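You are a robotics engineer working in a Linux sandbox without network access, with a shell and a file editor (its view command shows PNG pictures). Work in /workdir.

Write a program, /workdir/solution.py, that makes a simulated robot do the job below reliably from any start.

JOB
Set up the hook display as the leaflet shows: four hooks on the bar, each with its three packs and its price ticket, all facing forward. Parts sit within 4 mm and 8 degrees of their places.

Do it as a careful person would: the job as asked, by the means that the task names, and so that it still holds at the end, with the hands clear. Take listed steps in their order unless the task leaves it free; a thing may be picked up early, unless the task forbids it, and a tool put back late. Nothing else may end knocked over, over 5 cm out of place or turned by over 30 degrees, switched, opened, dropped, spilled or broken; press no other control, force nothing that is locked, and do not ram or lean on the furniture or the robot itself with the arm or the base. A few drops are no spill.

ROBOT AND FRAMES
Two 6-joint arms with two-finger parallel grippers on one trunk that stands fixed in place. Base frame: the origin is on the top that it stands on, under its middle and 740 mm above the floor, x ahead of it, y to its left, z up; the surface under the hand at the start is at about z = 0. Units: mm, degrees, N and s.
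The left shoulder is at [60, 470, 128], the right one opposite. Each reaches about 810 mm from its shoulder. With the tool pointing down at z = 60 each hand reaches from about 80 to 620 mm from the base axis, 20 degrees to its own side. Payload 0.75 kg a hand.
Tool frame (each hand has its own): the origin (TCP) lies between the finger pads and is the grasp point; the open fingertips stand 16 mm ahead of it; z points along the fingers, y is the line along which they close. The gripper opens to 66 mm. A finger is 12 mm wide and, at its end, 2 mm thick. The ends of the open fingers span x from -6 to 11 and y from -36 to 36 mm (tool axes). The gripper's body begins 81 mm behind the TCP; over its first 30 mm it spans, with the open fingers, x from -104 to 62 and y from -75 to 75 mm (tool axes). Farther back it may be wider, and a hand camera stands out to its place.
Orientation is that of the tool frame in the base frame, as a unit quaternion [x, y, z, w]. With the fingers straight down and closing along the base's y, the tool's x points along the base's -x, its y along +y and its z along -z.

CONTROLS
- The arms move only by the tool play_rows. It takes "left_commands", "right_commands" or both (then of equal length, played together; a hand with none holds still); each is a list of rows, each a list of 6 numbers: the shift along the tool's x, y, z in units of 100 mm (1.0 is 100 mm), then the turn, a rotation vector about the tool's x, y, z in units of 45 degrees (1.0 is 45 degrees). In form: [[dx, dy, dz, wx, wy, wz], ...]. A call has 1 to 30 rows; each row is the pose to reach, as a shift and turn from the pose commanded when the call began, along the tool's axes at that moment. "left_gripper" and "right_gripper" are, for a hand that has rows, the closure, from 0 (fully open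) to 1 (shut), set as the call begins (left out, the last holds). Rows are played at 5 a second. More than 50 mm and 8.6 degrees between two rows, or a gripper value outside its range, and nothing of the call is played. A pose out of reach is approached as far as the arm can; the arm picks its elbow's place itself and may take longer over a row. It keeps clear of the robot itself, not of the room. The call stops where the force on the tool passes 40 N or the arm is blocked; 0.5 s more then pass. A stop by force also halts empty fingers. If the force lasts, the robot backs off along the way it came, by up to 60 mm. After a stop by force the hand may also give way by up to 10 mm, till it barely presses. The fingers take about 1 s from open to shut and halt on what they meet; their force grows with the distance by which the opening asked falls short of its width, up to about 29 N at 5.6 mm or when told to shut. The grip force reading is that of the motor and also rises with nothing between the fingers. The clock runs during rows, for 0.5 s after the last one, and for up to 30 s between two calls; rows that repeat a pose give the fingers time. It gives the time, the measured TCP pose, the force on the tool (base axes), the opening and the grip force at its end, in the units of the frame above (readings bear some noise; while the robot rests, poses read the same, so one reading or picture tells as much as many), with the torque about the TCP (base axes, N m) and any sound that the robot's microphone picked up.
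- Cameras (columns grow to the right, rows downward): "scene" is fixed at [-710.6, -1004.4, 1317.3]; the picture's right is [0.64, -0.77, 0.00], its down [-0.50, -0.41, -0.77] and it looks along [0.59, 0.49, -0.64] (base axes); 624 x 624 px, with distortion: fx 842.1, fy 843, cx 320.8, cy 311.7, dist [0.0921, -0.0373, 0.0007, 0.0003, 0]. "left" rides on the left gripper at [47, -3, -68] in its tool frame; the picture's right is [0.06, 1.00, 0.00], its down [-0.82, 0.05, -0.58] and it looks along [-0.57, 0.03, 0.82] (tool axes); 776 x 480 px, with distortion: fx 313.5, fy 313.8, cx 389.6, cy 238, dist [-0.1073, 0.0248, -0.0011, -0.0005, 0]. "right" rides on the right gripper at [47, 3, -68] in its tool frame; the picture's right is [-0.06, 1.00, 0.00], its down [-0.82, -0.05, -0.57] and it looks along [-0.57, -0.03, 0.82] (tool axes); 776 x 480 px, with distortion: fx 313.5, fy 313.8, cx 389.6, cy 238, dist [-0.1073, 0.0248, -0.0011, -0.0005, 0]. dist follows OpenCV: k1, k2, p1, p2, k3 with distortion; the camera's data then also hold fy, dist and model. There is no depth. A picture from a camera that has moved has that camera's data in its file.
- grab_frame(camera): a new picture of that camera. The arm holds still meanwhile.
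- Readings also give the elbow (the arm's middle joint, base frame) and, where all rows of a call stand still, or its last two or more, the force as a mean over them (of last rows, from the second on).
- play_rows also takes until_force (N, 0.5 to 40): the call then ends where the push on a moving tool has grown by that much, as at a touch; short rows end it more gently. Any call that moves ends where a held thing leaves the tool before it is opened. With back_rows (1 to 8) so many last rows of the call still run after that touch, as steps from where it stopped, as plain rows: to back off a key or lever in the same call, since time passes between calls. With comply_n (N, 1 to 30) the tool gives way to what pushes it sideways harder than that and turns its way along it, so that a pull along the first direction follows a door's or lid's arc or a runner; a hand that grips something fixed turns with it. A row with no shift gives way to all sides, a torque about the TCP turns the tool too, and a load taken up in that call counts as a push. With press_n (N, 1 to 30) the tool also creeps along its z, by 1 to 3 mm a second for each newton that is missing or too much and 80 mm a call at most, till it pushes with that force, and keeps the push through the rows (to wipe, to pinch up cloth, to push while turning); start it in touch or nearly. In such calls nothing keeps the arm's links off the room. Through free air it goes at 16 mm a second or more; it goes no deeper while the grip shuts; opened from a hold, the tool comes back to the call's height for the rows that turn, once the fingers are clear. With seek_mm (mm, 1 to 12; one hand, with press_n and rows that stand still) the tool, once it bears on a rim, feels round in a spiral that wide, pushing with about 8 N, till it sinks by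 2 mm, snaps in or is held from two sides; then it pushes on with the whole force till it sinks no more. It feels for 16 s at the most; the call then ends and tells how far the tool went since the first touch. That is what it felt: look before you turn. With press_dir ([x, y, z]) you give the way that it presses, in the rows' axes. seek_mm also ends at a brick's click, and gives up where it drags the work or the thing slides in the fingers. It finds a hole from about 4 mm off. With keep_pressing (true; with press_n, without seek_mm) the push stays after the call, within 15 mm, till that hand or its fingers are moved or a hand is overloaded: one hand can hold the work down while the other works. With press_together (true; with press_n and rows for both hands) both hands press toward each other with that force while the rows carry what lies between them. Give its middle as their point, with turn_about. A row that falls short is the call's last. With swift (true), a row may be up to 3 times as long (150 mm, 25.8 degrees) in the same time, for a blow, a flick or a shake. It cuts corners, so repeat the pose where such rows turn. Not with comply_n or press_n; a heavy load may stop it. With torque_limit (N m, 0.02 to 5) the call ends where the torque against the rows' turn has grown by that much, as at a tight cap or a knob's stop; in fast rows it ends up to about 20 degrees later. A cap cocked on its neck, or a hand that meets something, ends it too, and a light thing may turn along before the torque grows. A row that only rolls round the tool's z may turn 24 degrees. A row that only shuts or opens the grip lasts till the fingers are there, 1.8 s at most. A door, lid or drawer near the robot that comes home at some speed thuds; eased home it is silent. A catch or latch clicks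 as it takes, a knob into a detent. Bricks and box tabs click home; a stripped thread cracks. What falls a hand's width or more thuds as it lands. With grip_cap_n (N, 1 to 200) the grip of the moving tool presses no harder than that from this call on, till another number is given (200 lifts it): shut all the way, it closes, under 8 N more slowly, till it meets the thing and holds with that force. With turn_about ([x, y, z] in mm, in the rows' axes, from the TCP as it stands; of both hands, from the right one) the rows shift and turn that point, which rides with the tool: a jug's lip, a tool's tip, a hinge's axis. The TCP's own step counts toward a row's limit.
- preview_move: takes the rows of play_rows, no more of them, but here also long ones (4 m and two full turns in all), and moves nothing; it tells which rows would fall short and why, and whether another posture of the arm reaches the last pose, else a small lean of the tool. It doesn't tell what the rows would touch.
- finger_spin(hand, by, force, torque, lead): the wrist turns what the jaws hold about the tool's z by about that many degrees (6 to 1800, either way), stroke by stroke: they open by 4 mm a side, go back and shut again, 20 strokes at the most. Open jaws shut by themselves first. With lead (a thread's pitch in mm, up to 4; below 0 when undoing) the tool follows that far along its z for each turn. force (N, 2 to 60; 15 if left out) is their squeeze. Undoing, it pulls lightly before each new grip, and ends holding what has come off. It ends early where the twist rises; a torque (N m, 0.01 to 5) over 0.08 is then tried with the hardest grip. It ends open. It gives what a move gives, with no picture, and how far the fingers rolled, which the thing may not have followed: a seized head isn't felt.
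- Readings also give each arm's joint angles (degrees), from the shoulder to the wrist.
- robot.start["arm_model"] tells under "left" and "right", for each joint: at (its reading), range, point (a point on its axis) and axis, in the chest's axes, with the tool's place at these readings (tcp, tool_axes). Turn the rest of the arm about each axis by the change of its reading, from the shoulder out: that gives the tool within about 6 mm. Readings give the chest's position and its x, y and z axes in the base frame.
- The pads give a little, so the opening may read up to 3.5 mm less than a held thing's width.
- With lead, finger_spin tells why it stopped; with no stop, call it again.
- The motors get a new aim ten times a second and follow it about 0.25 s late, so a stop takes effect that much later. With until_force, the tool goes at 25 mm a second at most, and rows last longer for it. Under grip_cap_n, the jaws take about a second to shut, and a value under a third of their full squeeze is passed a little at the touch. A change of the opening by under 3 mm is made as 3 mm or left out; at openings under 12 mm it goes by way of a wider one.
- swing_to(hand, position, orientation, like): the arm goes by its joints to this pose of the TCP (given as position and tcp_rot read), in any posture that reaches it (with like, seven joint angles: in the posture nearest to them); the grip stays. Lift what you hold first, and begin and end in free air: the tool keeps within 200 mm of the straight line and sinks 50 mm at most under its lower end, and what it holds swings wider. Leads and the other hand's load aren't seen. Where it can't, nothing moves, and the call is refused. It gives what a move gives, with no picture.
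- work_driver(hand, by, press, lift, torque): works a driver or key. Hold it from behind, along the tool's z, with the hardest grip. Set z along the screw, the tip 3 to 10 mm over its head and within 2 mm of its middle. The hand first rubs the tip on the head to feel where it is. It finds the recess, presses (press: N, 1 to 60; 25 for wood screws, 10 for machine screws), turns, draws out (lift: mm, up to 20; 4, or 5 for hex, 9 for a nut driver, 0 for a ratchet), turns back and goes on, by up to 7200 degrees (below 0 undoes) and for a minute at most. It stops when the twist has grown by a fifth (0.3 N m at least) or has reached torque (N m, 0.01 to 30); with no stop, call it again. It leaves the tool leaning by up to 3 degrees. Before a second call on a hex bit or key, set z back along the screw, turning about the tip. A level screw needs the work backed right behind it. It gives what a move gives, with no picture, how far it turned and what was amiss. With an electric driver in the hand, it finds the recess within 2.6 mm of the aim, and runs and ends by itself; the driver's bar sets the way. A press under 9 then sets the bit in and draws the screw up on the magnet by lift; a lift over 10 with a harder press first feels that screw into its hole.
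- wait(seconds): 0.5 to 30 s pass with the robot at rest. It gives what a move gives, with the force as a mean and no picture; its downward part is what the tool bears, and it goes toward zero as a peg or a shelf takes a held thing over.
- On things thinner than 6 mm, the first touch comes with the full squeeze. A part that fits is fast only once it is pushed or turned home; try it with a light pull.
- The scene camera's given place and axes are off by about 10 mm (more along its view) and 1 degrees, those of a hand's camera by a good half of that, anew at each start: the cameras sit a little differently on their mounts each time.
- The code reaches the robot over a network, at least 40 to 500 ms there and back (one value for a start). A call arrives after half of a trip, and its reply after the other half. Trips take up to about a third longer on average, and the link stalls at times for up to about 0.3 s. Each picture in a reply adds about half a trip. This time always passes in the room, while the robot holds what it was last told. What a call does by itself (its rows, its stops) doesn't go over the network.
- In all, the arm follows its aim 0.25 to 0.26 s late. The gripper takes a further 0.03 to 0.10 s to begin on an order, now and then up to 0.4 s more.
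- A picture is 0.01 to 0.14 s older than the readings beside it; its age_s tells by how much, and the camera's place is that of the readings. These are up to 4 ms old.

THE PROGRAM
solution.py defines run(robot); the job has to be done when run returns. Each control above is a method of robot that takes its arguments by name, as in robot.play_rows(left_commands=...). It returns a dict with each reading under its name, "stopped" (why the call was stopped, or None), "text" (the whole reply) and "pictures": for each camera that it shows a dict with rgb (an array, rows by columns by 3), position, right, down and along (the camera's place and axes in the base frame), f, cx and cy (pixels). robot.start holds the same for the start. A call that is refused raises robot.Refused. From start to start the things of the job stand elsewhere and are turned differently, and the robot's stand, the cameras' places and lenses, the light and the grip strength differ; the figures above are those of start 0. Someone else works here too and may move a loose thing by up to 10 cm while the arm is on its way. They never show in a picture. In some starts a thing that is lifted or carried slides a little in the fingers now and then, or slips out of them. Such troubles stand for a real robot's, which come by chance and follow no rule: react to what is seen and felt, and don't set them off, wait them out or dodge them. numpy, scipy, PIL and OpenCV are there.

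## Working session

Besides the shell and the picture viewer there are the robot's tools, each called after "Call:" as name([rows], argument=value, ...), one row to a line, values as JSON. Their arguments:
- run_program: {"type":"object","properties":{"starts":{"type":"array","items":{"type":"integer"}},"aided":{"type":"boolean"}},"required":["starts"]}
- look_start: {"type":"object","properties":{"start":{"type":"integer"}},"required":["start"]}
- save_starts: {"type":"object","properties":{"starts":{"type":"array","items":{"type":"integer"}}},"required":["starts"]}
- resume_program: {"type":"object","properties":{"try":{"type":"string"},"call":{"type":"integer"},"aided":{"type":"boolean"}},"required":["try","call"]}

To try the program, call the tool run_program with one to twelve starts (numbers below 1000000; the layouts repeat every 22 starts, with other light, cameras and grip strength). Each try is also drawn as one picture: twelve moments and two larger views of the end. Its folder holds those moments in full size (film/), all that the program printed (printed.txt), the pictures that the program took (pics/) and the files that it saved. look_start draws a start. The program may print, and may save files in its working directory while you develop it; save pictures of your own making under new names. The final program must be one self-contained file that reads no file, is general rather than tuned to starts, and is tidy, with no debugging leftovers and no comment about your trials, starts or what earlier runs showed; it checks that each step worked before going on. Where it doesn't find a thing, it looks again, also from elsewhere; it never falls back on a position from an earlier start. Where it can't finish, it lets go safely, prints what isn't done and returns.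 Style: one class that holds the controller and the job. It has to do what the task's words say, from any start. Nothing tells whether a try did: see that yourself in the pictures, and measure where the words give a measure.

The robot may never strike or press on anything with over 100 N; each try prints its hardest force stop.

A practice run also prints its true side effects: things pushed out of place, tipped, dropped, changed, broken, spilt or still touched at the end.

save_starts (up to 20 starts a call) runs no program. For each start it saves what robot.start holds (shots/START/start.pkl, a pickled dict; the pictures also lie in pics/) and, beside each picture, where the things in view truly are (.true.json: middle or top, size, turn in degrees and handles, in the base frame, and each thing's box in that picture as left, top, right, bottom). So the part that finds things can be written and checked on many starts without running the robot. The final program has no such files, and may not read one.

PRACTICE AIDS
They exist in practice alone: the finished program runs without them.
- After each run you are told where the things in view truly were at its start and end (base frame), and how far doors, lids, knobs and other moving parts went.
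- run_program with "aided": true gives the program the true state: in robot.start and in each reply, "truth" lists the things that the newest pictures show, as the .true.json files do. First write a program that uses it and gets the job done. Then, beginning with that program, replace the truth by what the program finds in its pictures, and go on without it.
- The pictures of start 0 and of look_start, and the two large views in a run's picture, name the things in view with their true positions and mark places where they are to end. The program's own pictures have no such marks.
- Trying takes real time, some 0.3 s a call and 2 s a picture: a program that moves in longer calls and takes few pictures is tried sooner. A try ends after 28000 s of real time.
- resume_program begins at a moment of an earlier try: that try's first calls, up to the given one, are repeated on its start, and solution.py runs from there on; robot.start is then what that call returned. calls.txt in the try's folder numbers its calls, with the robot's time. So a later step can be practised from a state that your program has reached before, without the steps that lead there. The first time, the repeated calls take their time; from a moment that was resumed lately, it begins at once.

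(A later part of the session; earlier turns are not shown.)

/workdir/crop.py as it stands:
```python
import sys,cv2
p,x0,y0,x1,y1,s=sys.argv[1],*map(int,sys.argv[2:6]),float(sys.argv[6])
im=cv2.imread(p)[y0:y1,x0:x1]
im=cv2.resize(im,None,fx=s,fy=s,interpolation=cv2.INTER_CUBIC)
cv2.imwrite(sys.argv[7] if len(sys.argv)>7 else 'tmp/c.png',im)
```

View /workdir/tmp/g0.png

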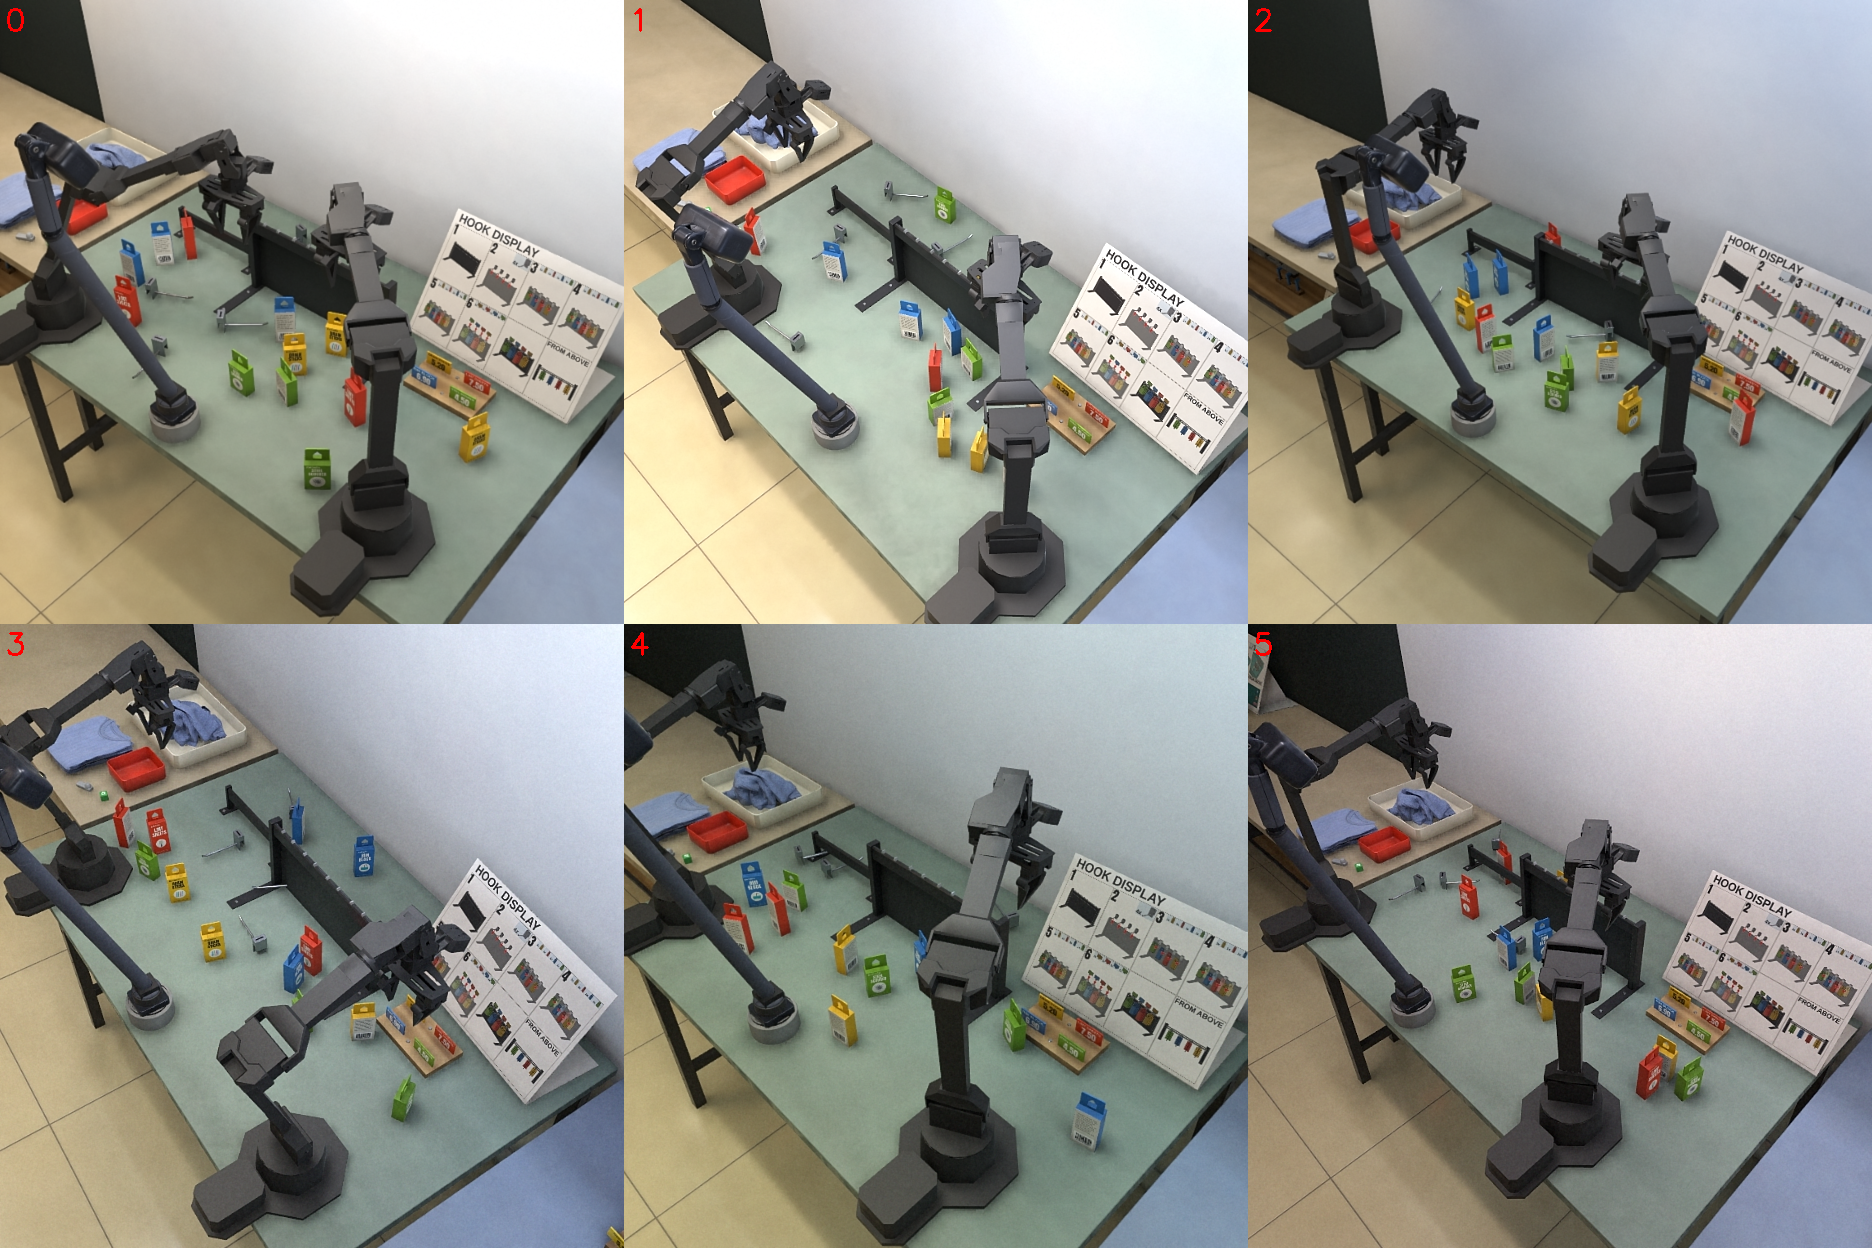

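View /workdir/tmp/g1.png

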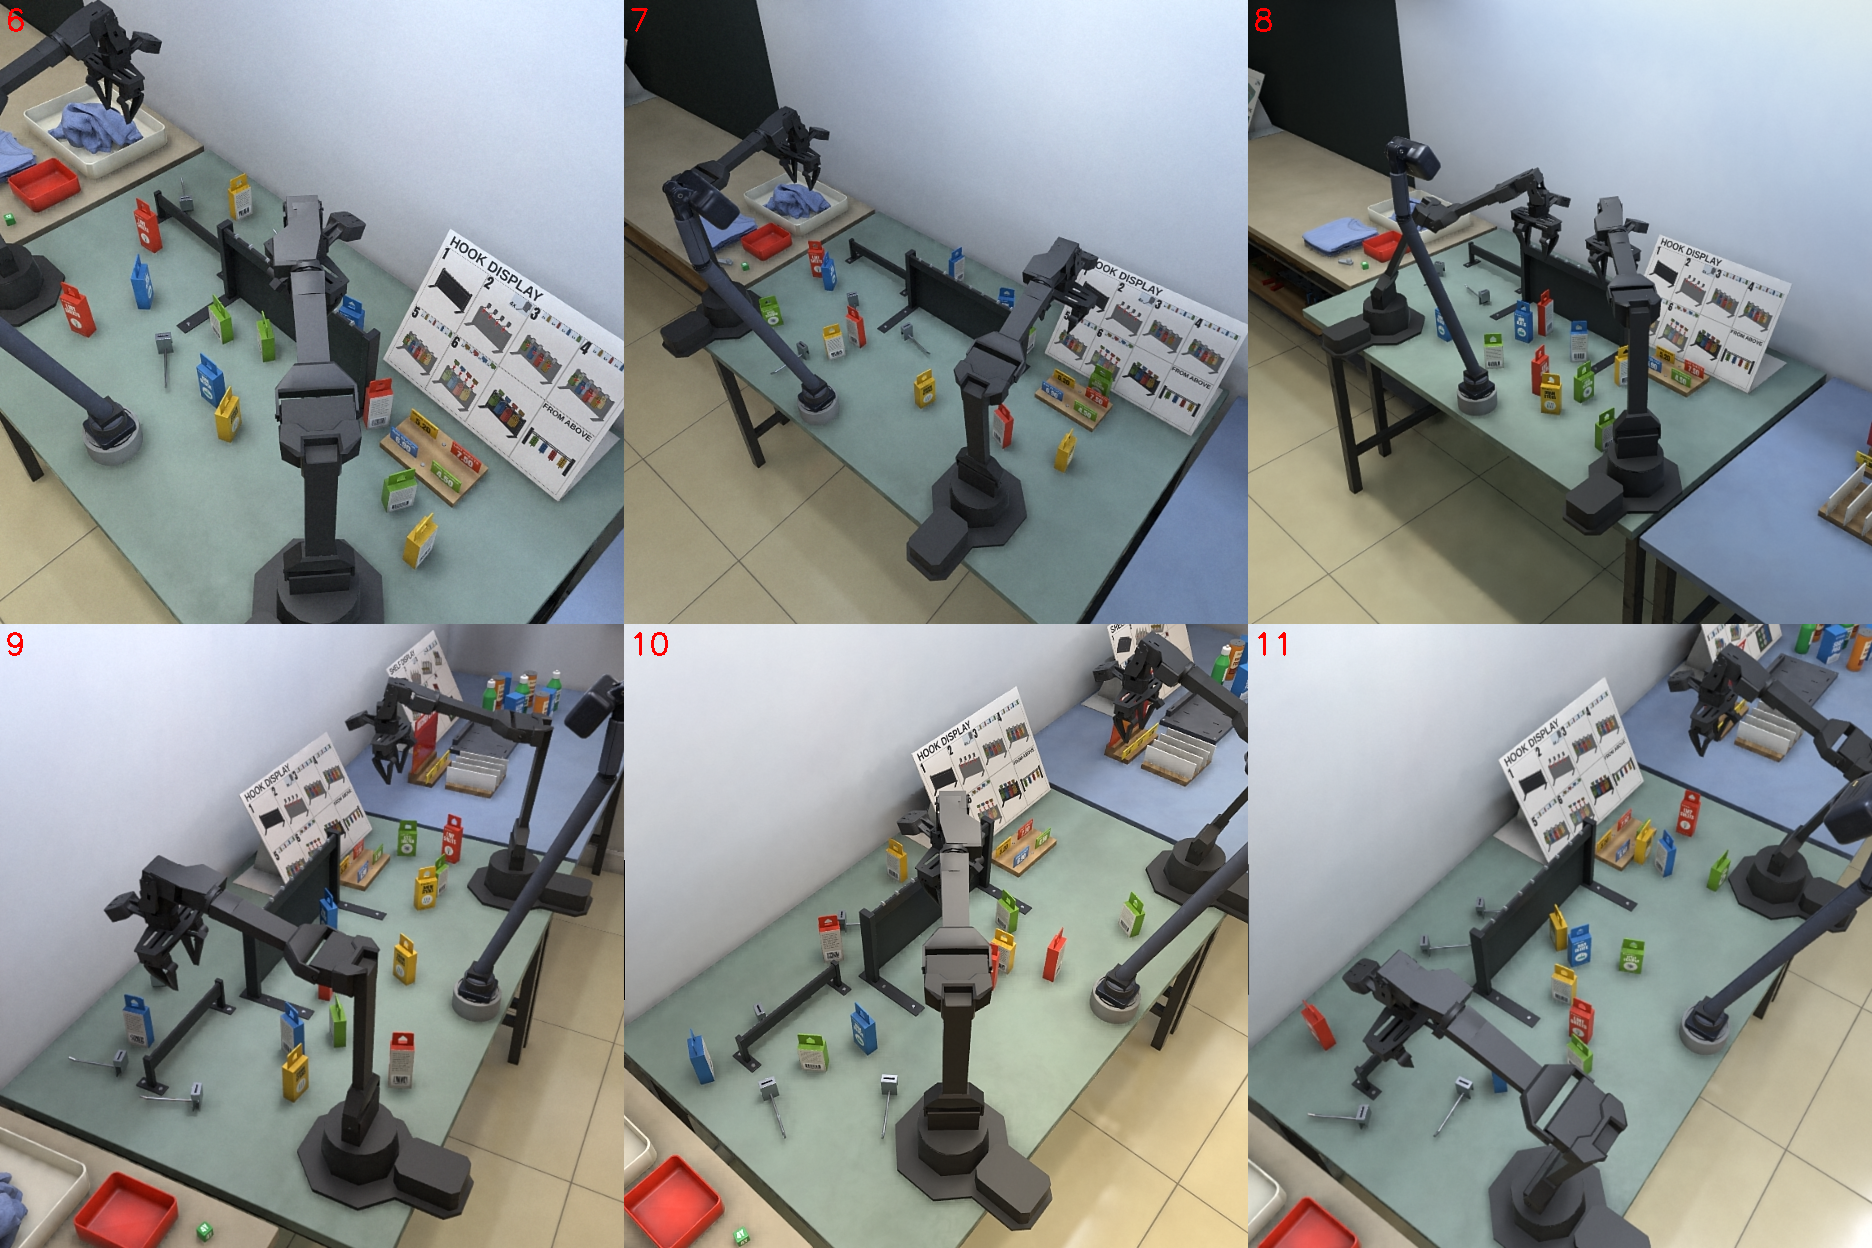

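```bash
cd /workdir; python3 - <<'E'
import cv2,numpy as np,json,pickle
ims=[]
for s in range(12,24):
    im=cv2.imread(f'shots/{s}/pics/000_scene.png').copy()
    im=cv2.resize(im,(468,468),interpolation=cv2.INTER_AREA)
    cv2.putText(im,str(s),(5,30),0,1,(0,0,255),2)
    ims.append(im)
cv2.imwrite(f'tmp/g2.png',np.vstack([np.hstack(ims[:4]),np.hstack(ims[4:8]),np.hstack(ims[8:])]))
for s in range(24):
    th={}
    for c in('scene','left','right'):
        d=json.load(open(f'shots/{s}/pics/000_{c}.true.json'))
        for t in d['things']: th[(t['name'],tuple(t['centre']))]=t
    st=pickle.load(open(f'shots/{s}/start.pkl','rb'))
    names={}
    for k in th: names[k[0]]=names.get(k[0],0)+1
    print(s,[ (k[1],th[k]['yaw']) for k in th if k[0]=='green price ticket'],st['left_position'],st['right_position'],st['arm_model']['left']['point'][0],st['chest position'],st['pictures']['scene']['position'], {k[:4]:v for k,v in names.items() if 'ticket' not in k})
E
```

```text
0 [((412.0, -428.0, 27.0), -90.0)] [278.6, 77.4, 307.5] [276.5, -221.1, 309.2] [60.0, 470.0, -48.0] [-0.1, 0.1, 128.2] [ -710.6 -1004.4  1317.3] {'disp': 4, 'scou': 3, 'rim ': 3, 'lint': 3}
1 [((362.0, -378.0, 27.0), -90.0)] [299.9, 469.2, 332.1] [278.3, -218.8, 337.3] [60.0, 470.0, -48.0] [0.1, 0.1, 127.9] [-468.5 -904.7 1597.8] {'disp': 4, 'scou': 3, 'rim ': 3, 'lint': 3}
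2 [((412.0, -428.0, 27.0), -90.0)] [396.2, 472.0, 301.6] [289.1, -203.9, 307.7] [60.0, 470.0, -48.0] [0.1, 0.1, 128.0] [-815.  -950.8 1292.3] {'disp': 3, 'scou': 3, 'rim ': 3, 'lint': 3}
3 [((412.0, -428.0, 27.0), -90.0)] [300.1, 471.0, 323.8] [300.1, -469.0, 323.9] [60.0, 470.0, -48.0] [-0.1, -0.0, 128.1] [ -323.1 -1104.6  1506.5] {'disp': 4, 'scou': 3, 'rim ': 3, 'lint': 3}
4 [((362.0, -478.0, 27.0), -90.0)] [299.5, 470.1, 323.6] [304.6, -336.6, 363.4] [60.0, 470.0, -48.0] [-0.0, -0.1, 128.0] [-427.5 -945.7 1071.2] {'disp': 4, 'scou': 3, 'rim ': 3, 'lint': 3}
5 [((412.0, -528.0, 27.0), -90.0)] [396.4, 468.6, 302.6] [288.2, -303.6, 308.5] [60.0, 470.0, -48.0] [-0.2, -0.0, 128.0] [-463.5 -972.  1106.2] {'disp': 4, 'scou': 3, 'rim ': 3, 'lint': 3}
6 [((362.0, -478.0, 27.0), -90.0)] [396.6, 468.5, 301.9] [289.0, -203.7, 308.1] [60.0, 470.0, -48.0] [0.2, -0.1, 127.9] [-279.  -796.6 1201. ] {'disp': 4, 'scou': 3, 'rim ': 3, 'lint': 3}
7 [((412.0, -528.0, 27.0), -90.0)] [396.3, 469.1, 301.8] [375.8, -430.8, 308.4] [60.0, 470.0, -48.0] [-0.0, -0.1, 128.1] [-514.8 -875.  1229.2] {'disp': 4, 'scou': 3, 'rim ': 3, 'lint': 3}
8 [((412.0, -328.0, 27.0), -90.0)] [280.8, 69.2, 307.5] [299.4, -187.4, 308.0] [60.0, 470.0, -48.0] [0.0, -0.1, 128.1] [-1080.1 -1354.9  1308.8] {'scou': 3, 'rim ': 3, 'disp': 2, 'lint': 2, 'drai': 2}
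9 [((412.0, -428.0, 27.0), -90.0)] [396.8, 471.8, 302.9] [358.3, -362.4, 308.8] [60.0, 470.0, -48.0] [0.0, -0.1, 128.1] [-312.6 1363.8 1235.5] {'disp': 3, 'scou': 3, 'rim ': 3, 'lint': 3}
10 [((412.0, -328.0, 27.0), -90.0)] [286.5, 209.1, 308.5] [300.4, -470.4, 323.9] [60.0, 470.0, -48.0] [0.1, -0.0, 127.9] [-323.4  967.7 1243. ] {'disp': 4, 'scou': 3, 'rim ': 3, 'lint': 3}
11 [((412.0, -428.0, 27.0), -90.0)] [300.0, 470.6, 323.9] [299.8, -469.4, 323.4] [60.0, 470.0, -48.0] [-0.2, -0.0, 128.0] [-202.2  813.  1330. ] {'disp': 4, 'scou': 3, 'rim ': 3, 'lint': 3}
12 [((412.0, -328.0, 27.0), -90.0)] [291.2, 45.5, 307.1] [396.3, -468.1, 292.2] [60.0, 470.0, -48.0] [-0.0, -0.0, 127.8] [-221.6 -357.4 1038. ] {'scou': 3, 'rim ': 3, 'disp': 2, 'lint': 3, 'drai': 1}
13 [((412.0, -428.0, 27.0), -90.0)] [281.0, 69.4, 307.1] [259.1, -126.9, 307.9] [60.0, 470.0, -48.0] [-0.0, 0.1, 128.0] [-347.4 -657.7  769.1] {'disp': 4, 'scou': 3, 'rim ': 3, 'lint': 3}
14 [((362.0, -478.0, 27.0), -90.0)] [395.8, 468.7, 301.5] [289.6, -302.4, 308.6] [60.0, 470.0, -48.0] [-0.1, -0.1, 128.1] [ -244.8 -1007.7  1162.3] {'disp': 4, 'scou': 3, 'rim ': 3, 'lint': 3}
15 [((412.0, -428.0, 27.0), -90.0)] [272.8, 96.1, 306.8] [288.7, -204.8, 308.4] [60.0, 470.0, -48.0] [0.0, 0.0, 128.0] [-643.5 -925.8 1560.8] {'disp': 4, 'scou': 3, 'rim ': 3, 'lint': 3}
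16 [((412.0, -528.0, 27.0), -90.0)] [300.1, 471.4, 337.8] [269.2, -321.4, 343.7] [60.0, 470.0, -48.0] [0.0, 0.1, 128.2] [-112.3 -628.1 1100.3] {'disp': 4, 'scou': 3, 'rim ': 3, 'lint': 3}
17 [((412.0, -528.0, 27.0), -90.0)] [396.0, 470.1, 302.4] [357.4, -382.8, 308.9] [60.0, 470.0, -48.0] [-0.2, 0.1, 128.0] [-130.2 -715.2  971.8] {'disp': 4, 'scou': 2, 'rim ': 3, 'lint': 3}
18 [((412.0, -528.0, 27.0), -90.0)] [396.1, 470.5, 303.5] [336.8, -359.5, 309.8] [60.0, 470.0, -48.0] [0.0, 0.0, 128.2] [-195.4 -682.9  984.4] {'disp': 4, 'scou': 3, 'rim ': 3, 'lint': 3}
19 [((412.0, -378.0, 27.0), -90.0)] [273.9, 93.8, 307.3] [267.5, -109.5, 307.2] [60.0, 470.0, -48.0] [0.2, -0.0, 127.9] [-357.  -693.4 1246.2] {'disp': 4, 'scou': 3, 'rim ': 3, 'lint': 3}
20 [((412.0, -478.0, 27.0), -90.0)] [396.4, 470.0, 303.3] [285.5, -306.5, 309.5] [60.0, 470.0, -48.0] [0.0, 0.0, 127.8] [  82.8 -620.4 1098. ] {'disp': 4, 'scou': 3, 'rim ': 3, 'lint': 3}
21 [((412.0, -328.0, 27.0), -90.0)] [282.4, 65.0, 307.1] [301.1, -186.1, 307.3] [60.0, 470.0, -48.0] [-0.1, 0.1, 128.1] [-168.7 -684.1 1316.3] {'disp': 4, 'scou': 3, 'rim ': 3, 'lint': 3}
22 [((412.0, -428.0, 27.0), -90.0)] [396.5, 471.3, 302.0] [299.9, -187.1, 308.2] [60.0, 470.0, -48.0] [-0.0, 0.0, 127.8] [-129.6 -569.3  994.6] {'disp': 4, 'scou': 3, 'rim ': 3, 'lint': 3}
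23 [((362.0, -378.0, 27.0), -90.0)] [396.1, 469.0, 301.1] [307.2, -175.1, 307.7] [60.0, 470.0, -48.0] [-0.1, 0.0, 127.9] [-1076.8  1440.4  1459.7] {'disp': 4, 'scou': 3, 'rim ': 3, 'lint': 3}
```

View /workdir/tmp/g2.png

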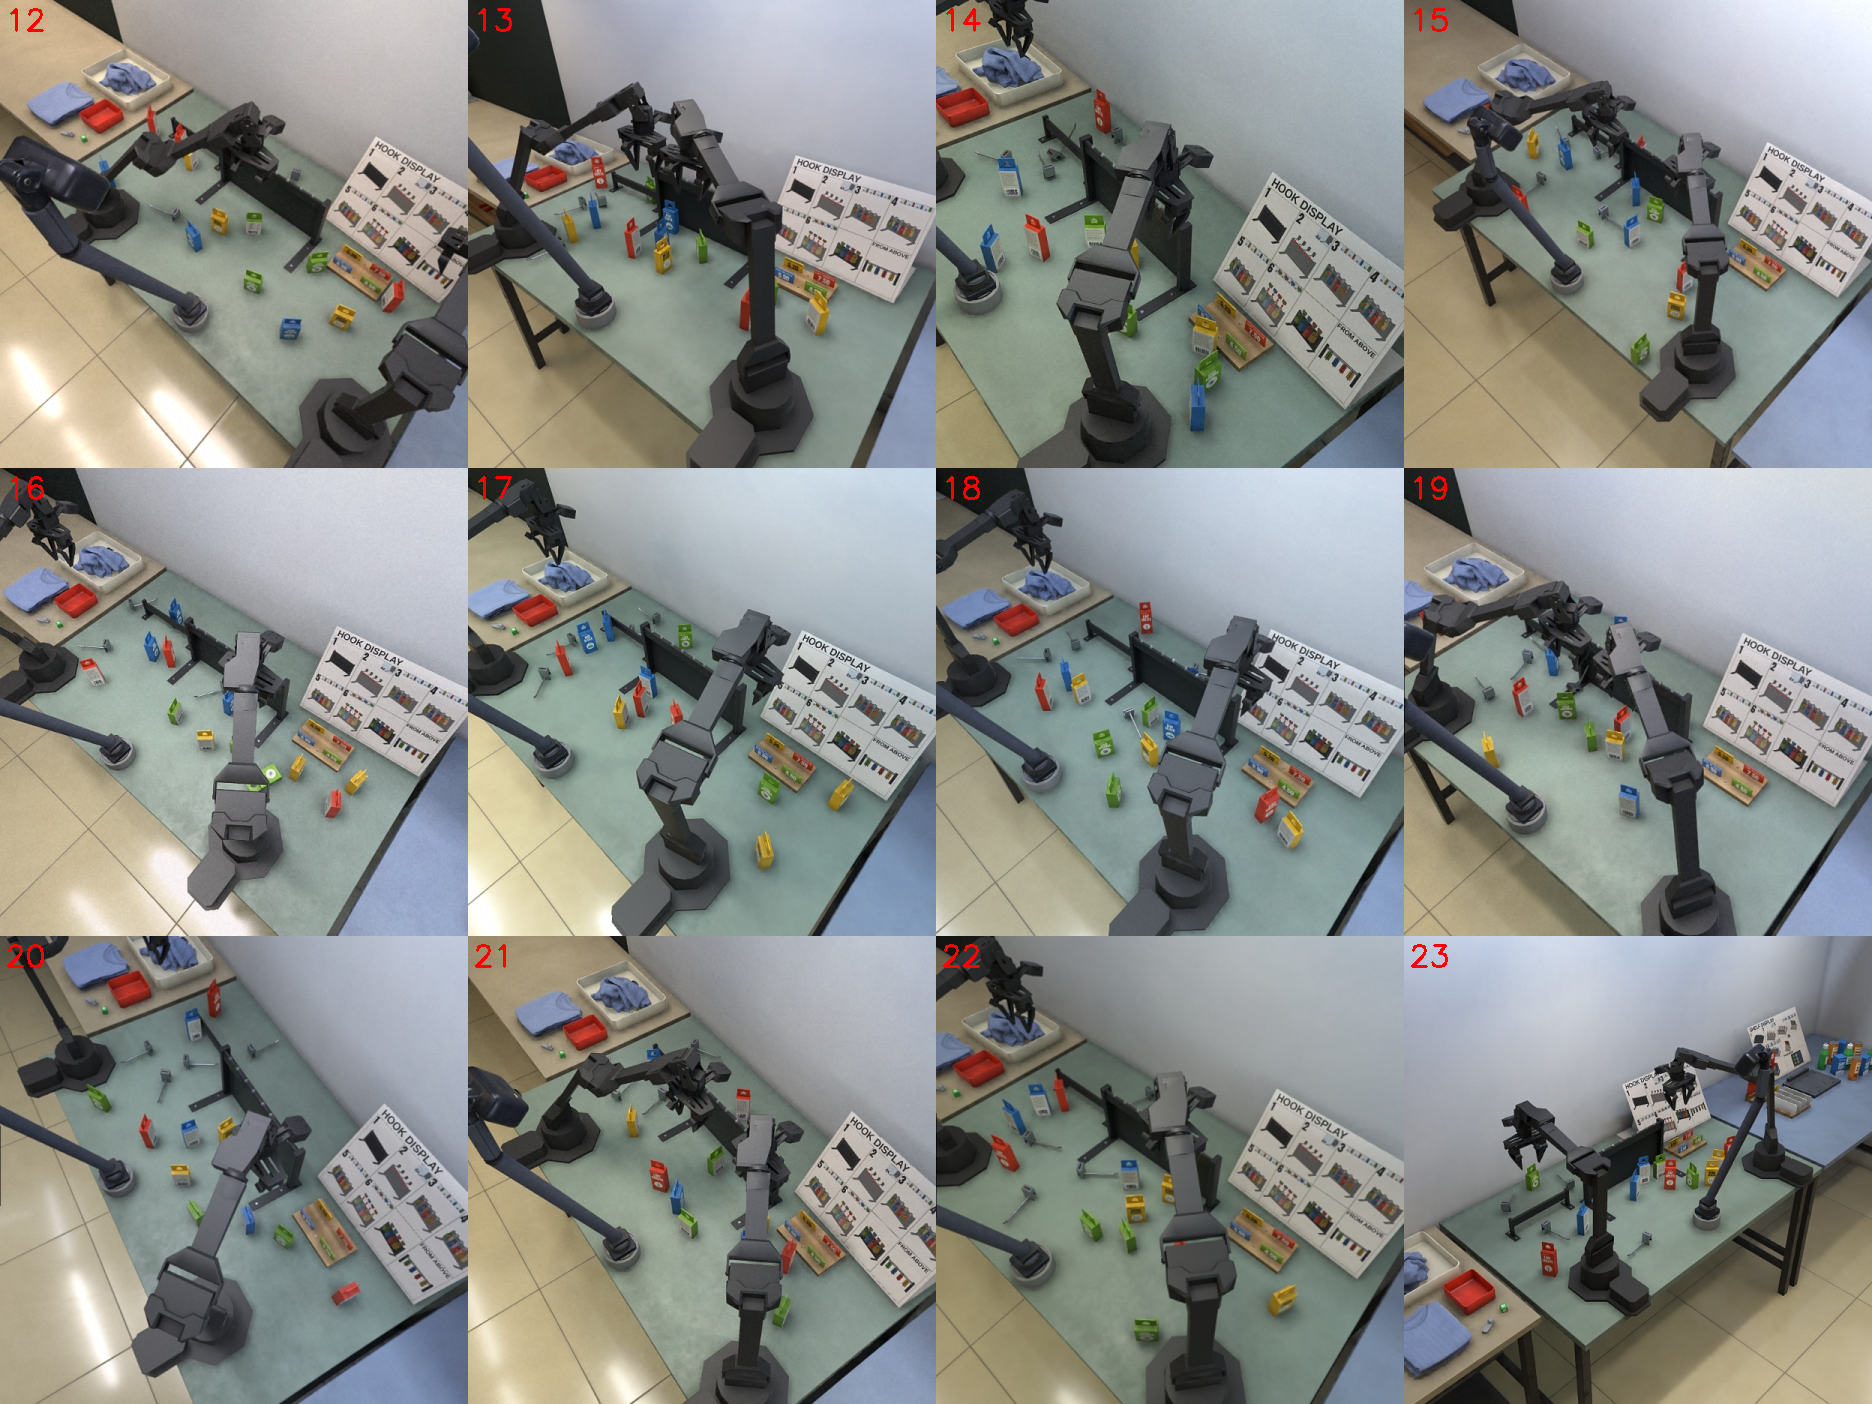

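```bash
cd /workdir; python3 - <<'E'
import cv2,numpy as np,json,pickle
import collections
allt=[]
for s in range(22):
    th={}
    for c in('scene','left','right'):
        d=json.load(open(f'shots/{s}/pics/000_{c}.true.json'))
        for t in d['things']: th[(t['name'],tuple(t['centre']))]=t
    g=[k[1] for k in th if k[0]=='green price ticket'][0]
    for t in th.values():
        if t['tilt']!=0 or t['foot_top_z'][0] not in(0,4): print(s,t)
        allt.append((s,t,g))
print(set((t['name'],tuple(t['size'])) for s,t,g in allt))
im=np.full((800,1500,3),255,np.uint8)
im2=im.copy()
col={'disp':(100,100,100),'scou':(0,180,0),'rim ':(255,0,0),'lint':(0,0,255),'drai':(0,200,230)}
for s,t,g in allt:
    c=col.get(t['name'][:4],(0,0,0))
    x,y,_=t['centre']
    cv2.circle(im,(int(750-y),int(750-x)),4,c,-1)
    cv2.circle(im2,(int(750-(y-g[1]-428)),int(750-(x-g[0]+412))),4,c,-1)
for i in(im,im2):
  for v in range(-700,701,100):
    cv2.line(i,(750-v,0),(750-v,800),(220,220,220)); cv2.putText(i,str(v),(750-v,790),0,.4,(0,0,0))
    if v>=0: cv2.line(i,(0,750-v),(1500,750-v),(220,220,220)); cv2.putText(i,str(v),(0,750-v),0,.4,(0,0,0))
cv2.imwrite('tmp/a.png',np.vstack([im,im2]))
E
python3 crop.py shots/16/pics/000_scene.png 200 250 560 520 3 tmp/b.png
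```

```text
4 {'name': 'display hook', 'centre': [522.0, 241.0, 15.0], 'size': [30.0, 117.0, 46.0], 'yaw': 78.0, 'tilt': 90, 'foot_top_z': [0.0, 30.0], 'box': [698, 218, 771, 241]}
14 {'name': 'display hook', 'centre': [438.0, 346.0, 50.0], 'size': [30.0, 117.0, 46.0], 'yaw': 89.0, 'tilt': 48, 'foot_top_z': [-9.0, 108.0]}
16 {'name': 'scourer pack', 'centre': [224.0, -406.0, 13.0], 'size': [50.0, 26.0, 104.0], 'yaw': 70.0, 'tilt': 90, 'foot_top_z': [0.0, 26.0], 'box': [281, -21, 353, 80]}
18 {'name': 'display hook', 'centre': [292.0, -58.0, 13.0], 'size': [30.0, 117.0, 46.0], 'yaw': 159.0, 'tilt': 167, 'foot_top_z': [-23.0, 49.0], 'box': [628, 21, 746, 84]}
19 {'name': 'display hook', 'centre': [422.0, 221.0, 56.0], 'size': [30.0, 117.0, 46.0], 'yaw': 79.0, 'tilt': 52, 'foot_top_z': [-5.0, 116.0], 'box': [626, 161, 677, 211]}
{('rim block pack', (46.0, 26.0, 124.0)), ('scourer pack', (50.0, 26.0, 104.0)), ('display hook', (30.0, 117.0, 46.0)), ('drain stick pack', (48.0, 26.0, 114.0)), ('green price ticket', (62.0, 3.0, 46.0)), ('blue price ticket', (62.0, 3.0, 46.0)), ('red price ticket', (62.0, 3.0, 46.0)), ('yellow price ticket', (62.0, 3.0, 46.0)), ('lint sheet pack', (44.0, 26.0, 134.0))}
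```

View /workdir/tmp/a.png

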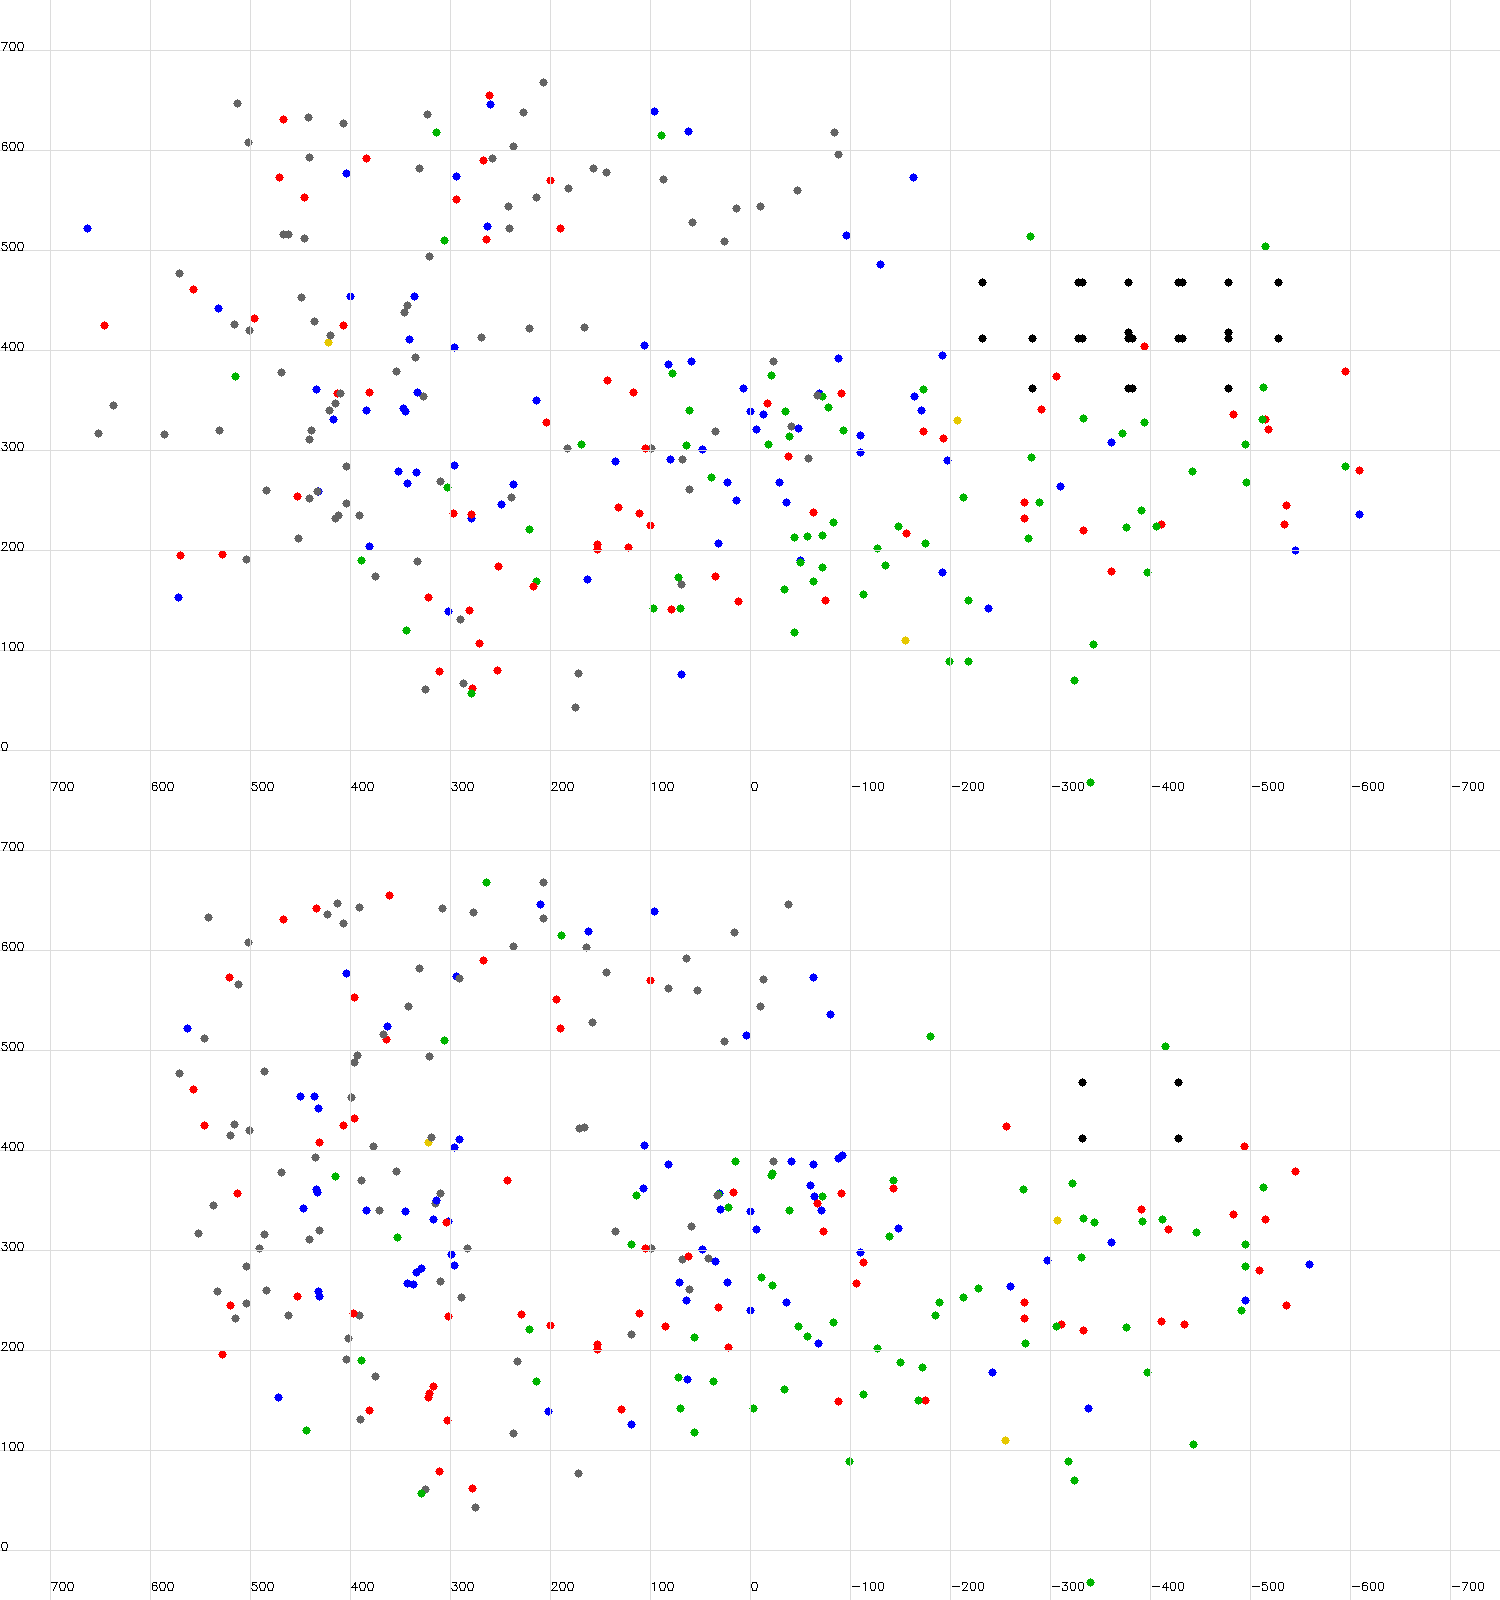

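View /workdir/tmp/b.png

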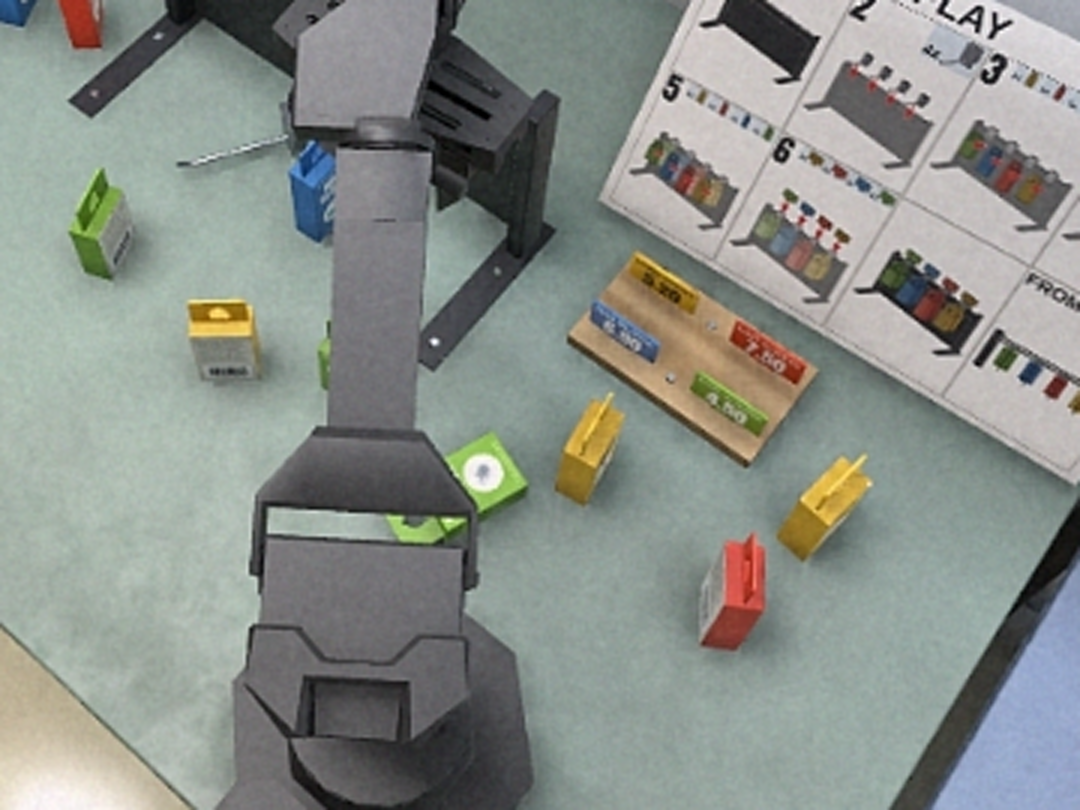

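```bash
cd /workdir; cat > solution.py <<'E'
import numpy as np, time, os, sys, cv2, pickle
from scipy.spatial.transform import Rotation as Rot
def tool(heading, tilt):
    D=np.array([[-1,0,0],[0,1,0],[0,0,-1.]]).T
    return Rot.from_euler('z',heading,degrees=True).as_matrix()@Rot.from_euler('y',-tilt,degrees=True).as_matrix()@D
def run(robot):
    print(os.getcwd(), os.cpu_count(), sys.version, cv2.__version__, np.__version__)
    print([a for a in dir(robot) if not a.startswith('_')])
    cmd={h:(np.array(robot.start[h+'_position']),Rot.from_quat(robot.start[h+'_tcp_rot']).as_matrix()) for h in('left','right')}
    def go(h,p,R,**k):
        p=np.array(p,float)
        p0,R0=cmd[h]
        d=R0.T@(p-p0); w=Rot.from_matrix(R0.T@R).as_rotvec(degrees=True)
        n=int(max(np.linalg.norm(d)/30,np.linalg.norm(w)/8))+1
        rows=[list(d*(i+1)/n/100)+list(w*(i+1)/n/45) for i in range(n)]
        t=time.time()
        pv=robot.preview_move(**{h+'_commands':rows})
        print('PREVIEW',time.time()-t,pv)
        t=time.time()
        r=robot.play_rows(**{h+'_commands':rows},**k)
        print('GO',p,time.time()-t,r['text'],list(r['pictures']),r.keys())
        cmd[h]=(p,R)
        t=time.time()
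        r=robot.grab_frame(camera=h)
        print('GRAB',time.time()-t,r['text'],list(r['pictures']))
        return r
    go('right',[330,-430,330],tool(0,0))
    go('right',[480,-440,260],tool(0,20))
    go('right',[500,-540,260],tool(0,20))
    go('right',[480,-400,160],tool(0,20))
    go('right',[500,-540,160],tool(0,20))
    go('right',[410,-380,110],tool(0,0))
    go('right',[400,-300,300],tool(0,0))
    go('right',[440,-100,240],tool(0,0))
    go('right',[440,-150,240],tool(45,0))
    go('left',[290,300,200],tool(0,0))
    go('left',[290,300,100],tool(-70,0))
    go('left',[290,300,220],tool(-70,0))
E
```

```text
(no output)
```

Call:
run_program(starts=[0], aided=true)

```text
start 0: the program ran to its end; ended at 39 s after 36 calls; force stops 0; side effects: none; picture: runs/004_start0/film.png
truly, at the start (base frame, mm): display hook middle [604.0, 237.0, 23.0], turned -105.0 degrees; green price ticket middle [412.0, -428.0, 27.0], turned -90.0 degrees; scourer pack middle [70.0, -324.0, 52.0], turned -51.0 degrees; scourer pack middle [161.0, -34.0, 52.0], turned -92.0 degrees; scourer pack middle [202.0, -127.0, 52.0], turned 69.0 degrees; display hook middle [269.0, 310.0, 23.0], turned 23.0 degrees; blue price ticket middle [412.0, -332.0, 27.0], turned -90.0 degrees; rim block pack middle [361.0, 434.0, 62.0], turned 140.0 degrees; rim block pack middle [339.0, 0.0, 62.0], turned 133.0 degrees; rim block pack middle [259.0, 432.0, 62.0], turned 94.0 degrees; display hook middle [77.0, 172.0, 23.0], turned -74.0 degrees; red price ticket middle [468.0, -428.0, 27.0], turned -90.0 degrees; lint sheet pack middle [248.0, -274.0, 67.0], turned -112.0 degrees; lint sheet pack middle [153.0, 322.0, 67.0], turned -76.0 degrees; lint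 sheet pack middle [425.0, 407.0, 67.0], turned 55.0 degrees; display hook middle [302.0, 99.0, 23.0], turned 38.0 degrees
truly, at the end (base frame, mm): display hook middle [604.0, 237.0, 23.0], turned -105.0 degrees; green price ticket middle [412.0, -428.0, 27.0], turned -90.0 degrees; scourer pack middle [70.0, -324.0, 52.0], turned -51.0 degrees; scourer pack middle [161.0, -34.0, 52.0], turned -92.0 degrees; scourer pack middle [202.0, -127.0, 52.0], turned 69.0 degrees; display hook middle [269.0, 310.0, 23.0], turned 23.0 degrees; blue price ticket middle [412.0, -332.0, 27.0], turned -90.0 degrees; rim block pack middle [361.0, 434.0, 62.0], turned 140.0 degrees; rim block pack middle [339.0, 0.0, 62.0], turned 133.0 degrees; rim block pack middle [259.0, 432.0, 62.0], turned 94.0 degrees; display hook middle [77.0, 172.0, 23.0], turned -74.0 degrees; red price ticket middle [468.0, -428.0, 27.0], turned -90.0 degrees; lint sheet pack middle [248.0, -274.0, 67.0], turned -112.0 degrees; lint sheet pack middle [153.0, 322.0, 67.0], turned -76.0 degrees; lint sheet pack middle [425.0, 407.0, 67.0], turned 55.0 degrees; display hook middle [302.0, 99.0, 23.0], turned 38.0 degrees
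 0, 'foot_top_z': [0.0, 124.0]}, {'name': 'rim block pack', 'centre': [339.0, 0.0, 62.0], 'size': [46.0, 26.0, 124.0], 'yaw': 133.0, 'tilt': 0, 'foot_top_z': [0.0, 124.0]}, {'name': 'rim block pack', 'centre': [259.0, 432.0, 62.0], 'size': [46.0, 26.0, 124.0], 'yaw': 94.0, 'tilt': 0, 'foot_top_z': [0.0, 124.0]}, {'name': 'display hook', 'centre': [77.0, 172.0, 23.0], 'size': [30.0, 117.0, 46.0], 'yaw': -74.0, 'tilt': 0, 'foot_top_z': [0.0, 46.0]}, {'name': 'red price ticket', 'centre': [468.0, -428.0, 27.0], 'size': [62.0, 3.0, 46.0], 'yaw': -90.0, 'tilt': 0, 'foot_top_z': [4.0, 50.0]}, {'name': 'lint sheet pack', 'centre': [248.0, -274.0, 67.0], 'size': [44.0, 26.0, 134.0], 'yaw': -112.0, 'tilt': 0, 'foot_top_z': [0.0, 134.0]}, {'name': 'lint sheet pack', 'centre': [153.0, 322.0, 67.0], 'size': [44.0, 26.0, 134.0], 'yaw': -76.0, 'tilt': 0, 'foot_top_z': [0.0, 134.0]}, {'name': 'lint sheet pack', 'centre': [425.0, 407.0, 67.0], 'size': [44.0, 26.0, 134.0], 'yaw': 55.0, 'tilt': 0, 'foot_top_z': [0.0, 134.0]}, {'name': 'display hook', 'centre': [302.0, 99.0, 23.0], 'size': [30.0, 117.0, 46.0], 'yaw': 38.0, 'tilt': 0, 'foot_top_z': [0.0, 46.0]}], 'pictures': {}}
GO [290. 300. 220.] 1.2604689598083496 t: 38.1
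left_position: [285.8, 303.8, 214.4]
left_tcp_rot: [0.573, 0.82, -0.007, -0.005]
left_contact_force: [-0.4, -0.4, -1.7]
left_wrist_torque: [0.01, -0.03, 0.01]
left_gripper_width: 65.9
left_gripper_force: 0.1
left_joint angles: [35.9, -14.4, 0.0, 108.1, 0.7, 86.9, -34.2]
left_elbow: [46.2, 480.0, 432.9]
right_position: [437.5, -164.8, 235.5]
right_tcp_rot: [-0.38, 0.925, 0.0, -0.009]
right_contact_force: [5.2, 5.5, 1.8]
right_wrist_torque: [0.02, -0.06, -0.05]
right_gripper_width: 65.9
right_gripper_force: 0.0
right_joint angles: [38.8, 29.2, 0.0, 46.5, 0.3, 105.3, -5.8]
right_elbow: [214.0, -345.9, 361.0]
left joints allow a turn about the tool's z of: [140.0, -210.0]
chest position: [-0.1, 0.1, 128.2]
chest axes: [[1.0, 0.0, 0.0], [0.0, 1.0, 0.0], [0.0, 0.0, 1.0]] [] dict_keys(['stopped', 'text', 't', 'left_position', 'left_tcp_rot', 'left_contact_force', 'left_wrist_torque', 'left_gripper_width', 'left_gripper_force', 'left_joint angles', 'left_elbow', 'right_position', 'right_tcp_rot', 'right_contact_force', 'right_wrist_torque', 'right_gripper_width', 'right_gripper_force', 'right_joint angles', 'right_elbow', "left joints allow a turn about the tool's z of", 'chest position', 'chest axes', 'truth', 'pictures'])
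GRAB 1.8580389022827148 taken ['left']
```

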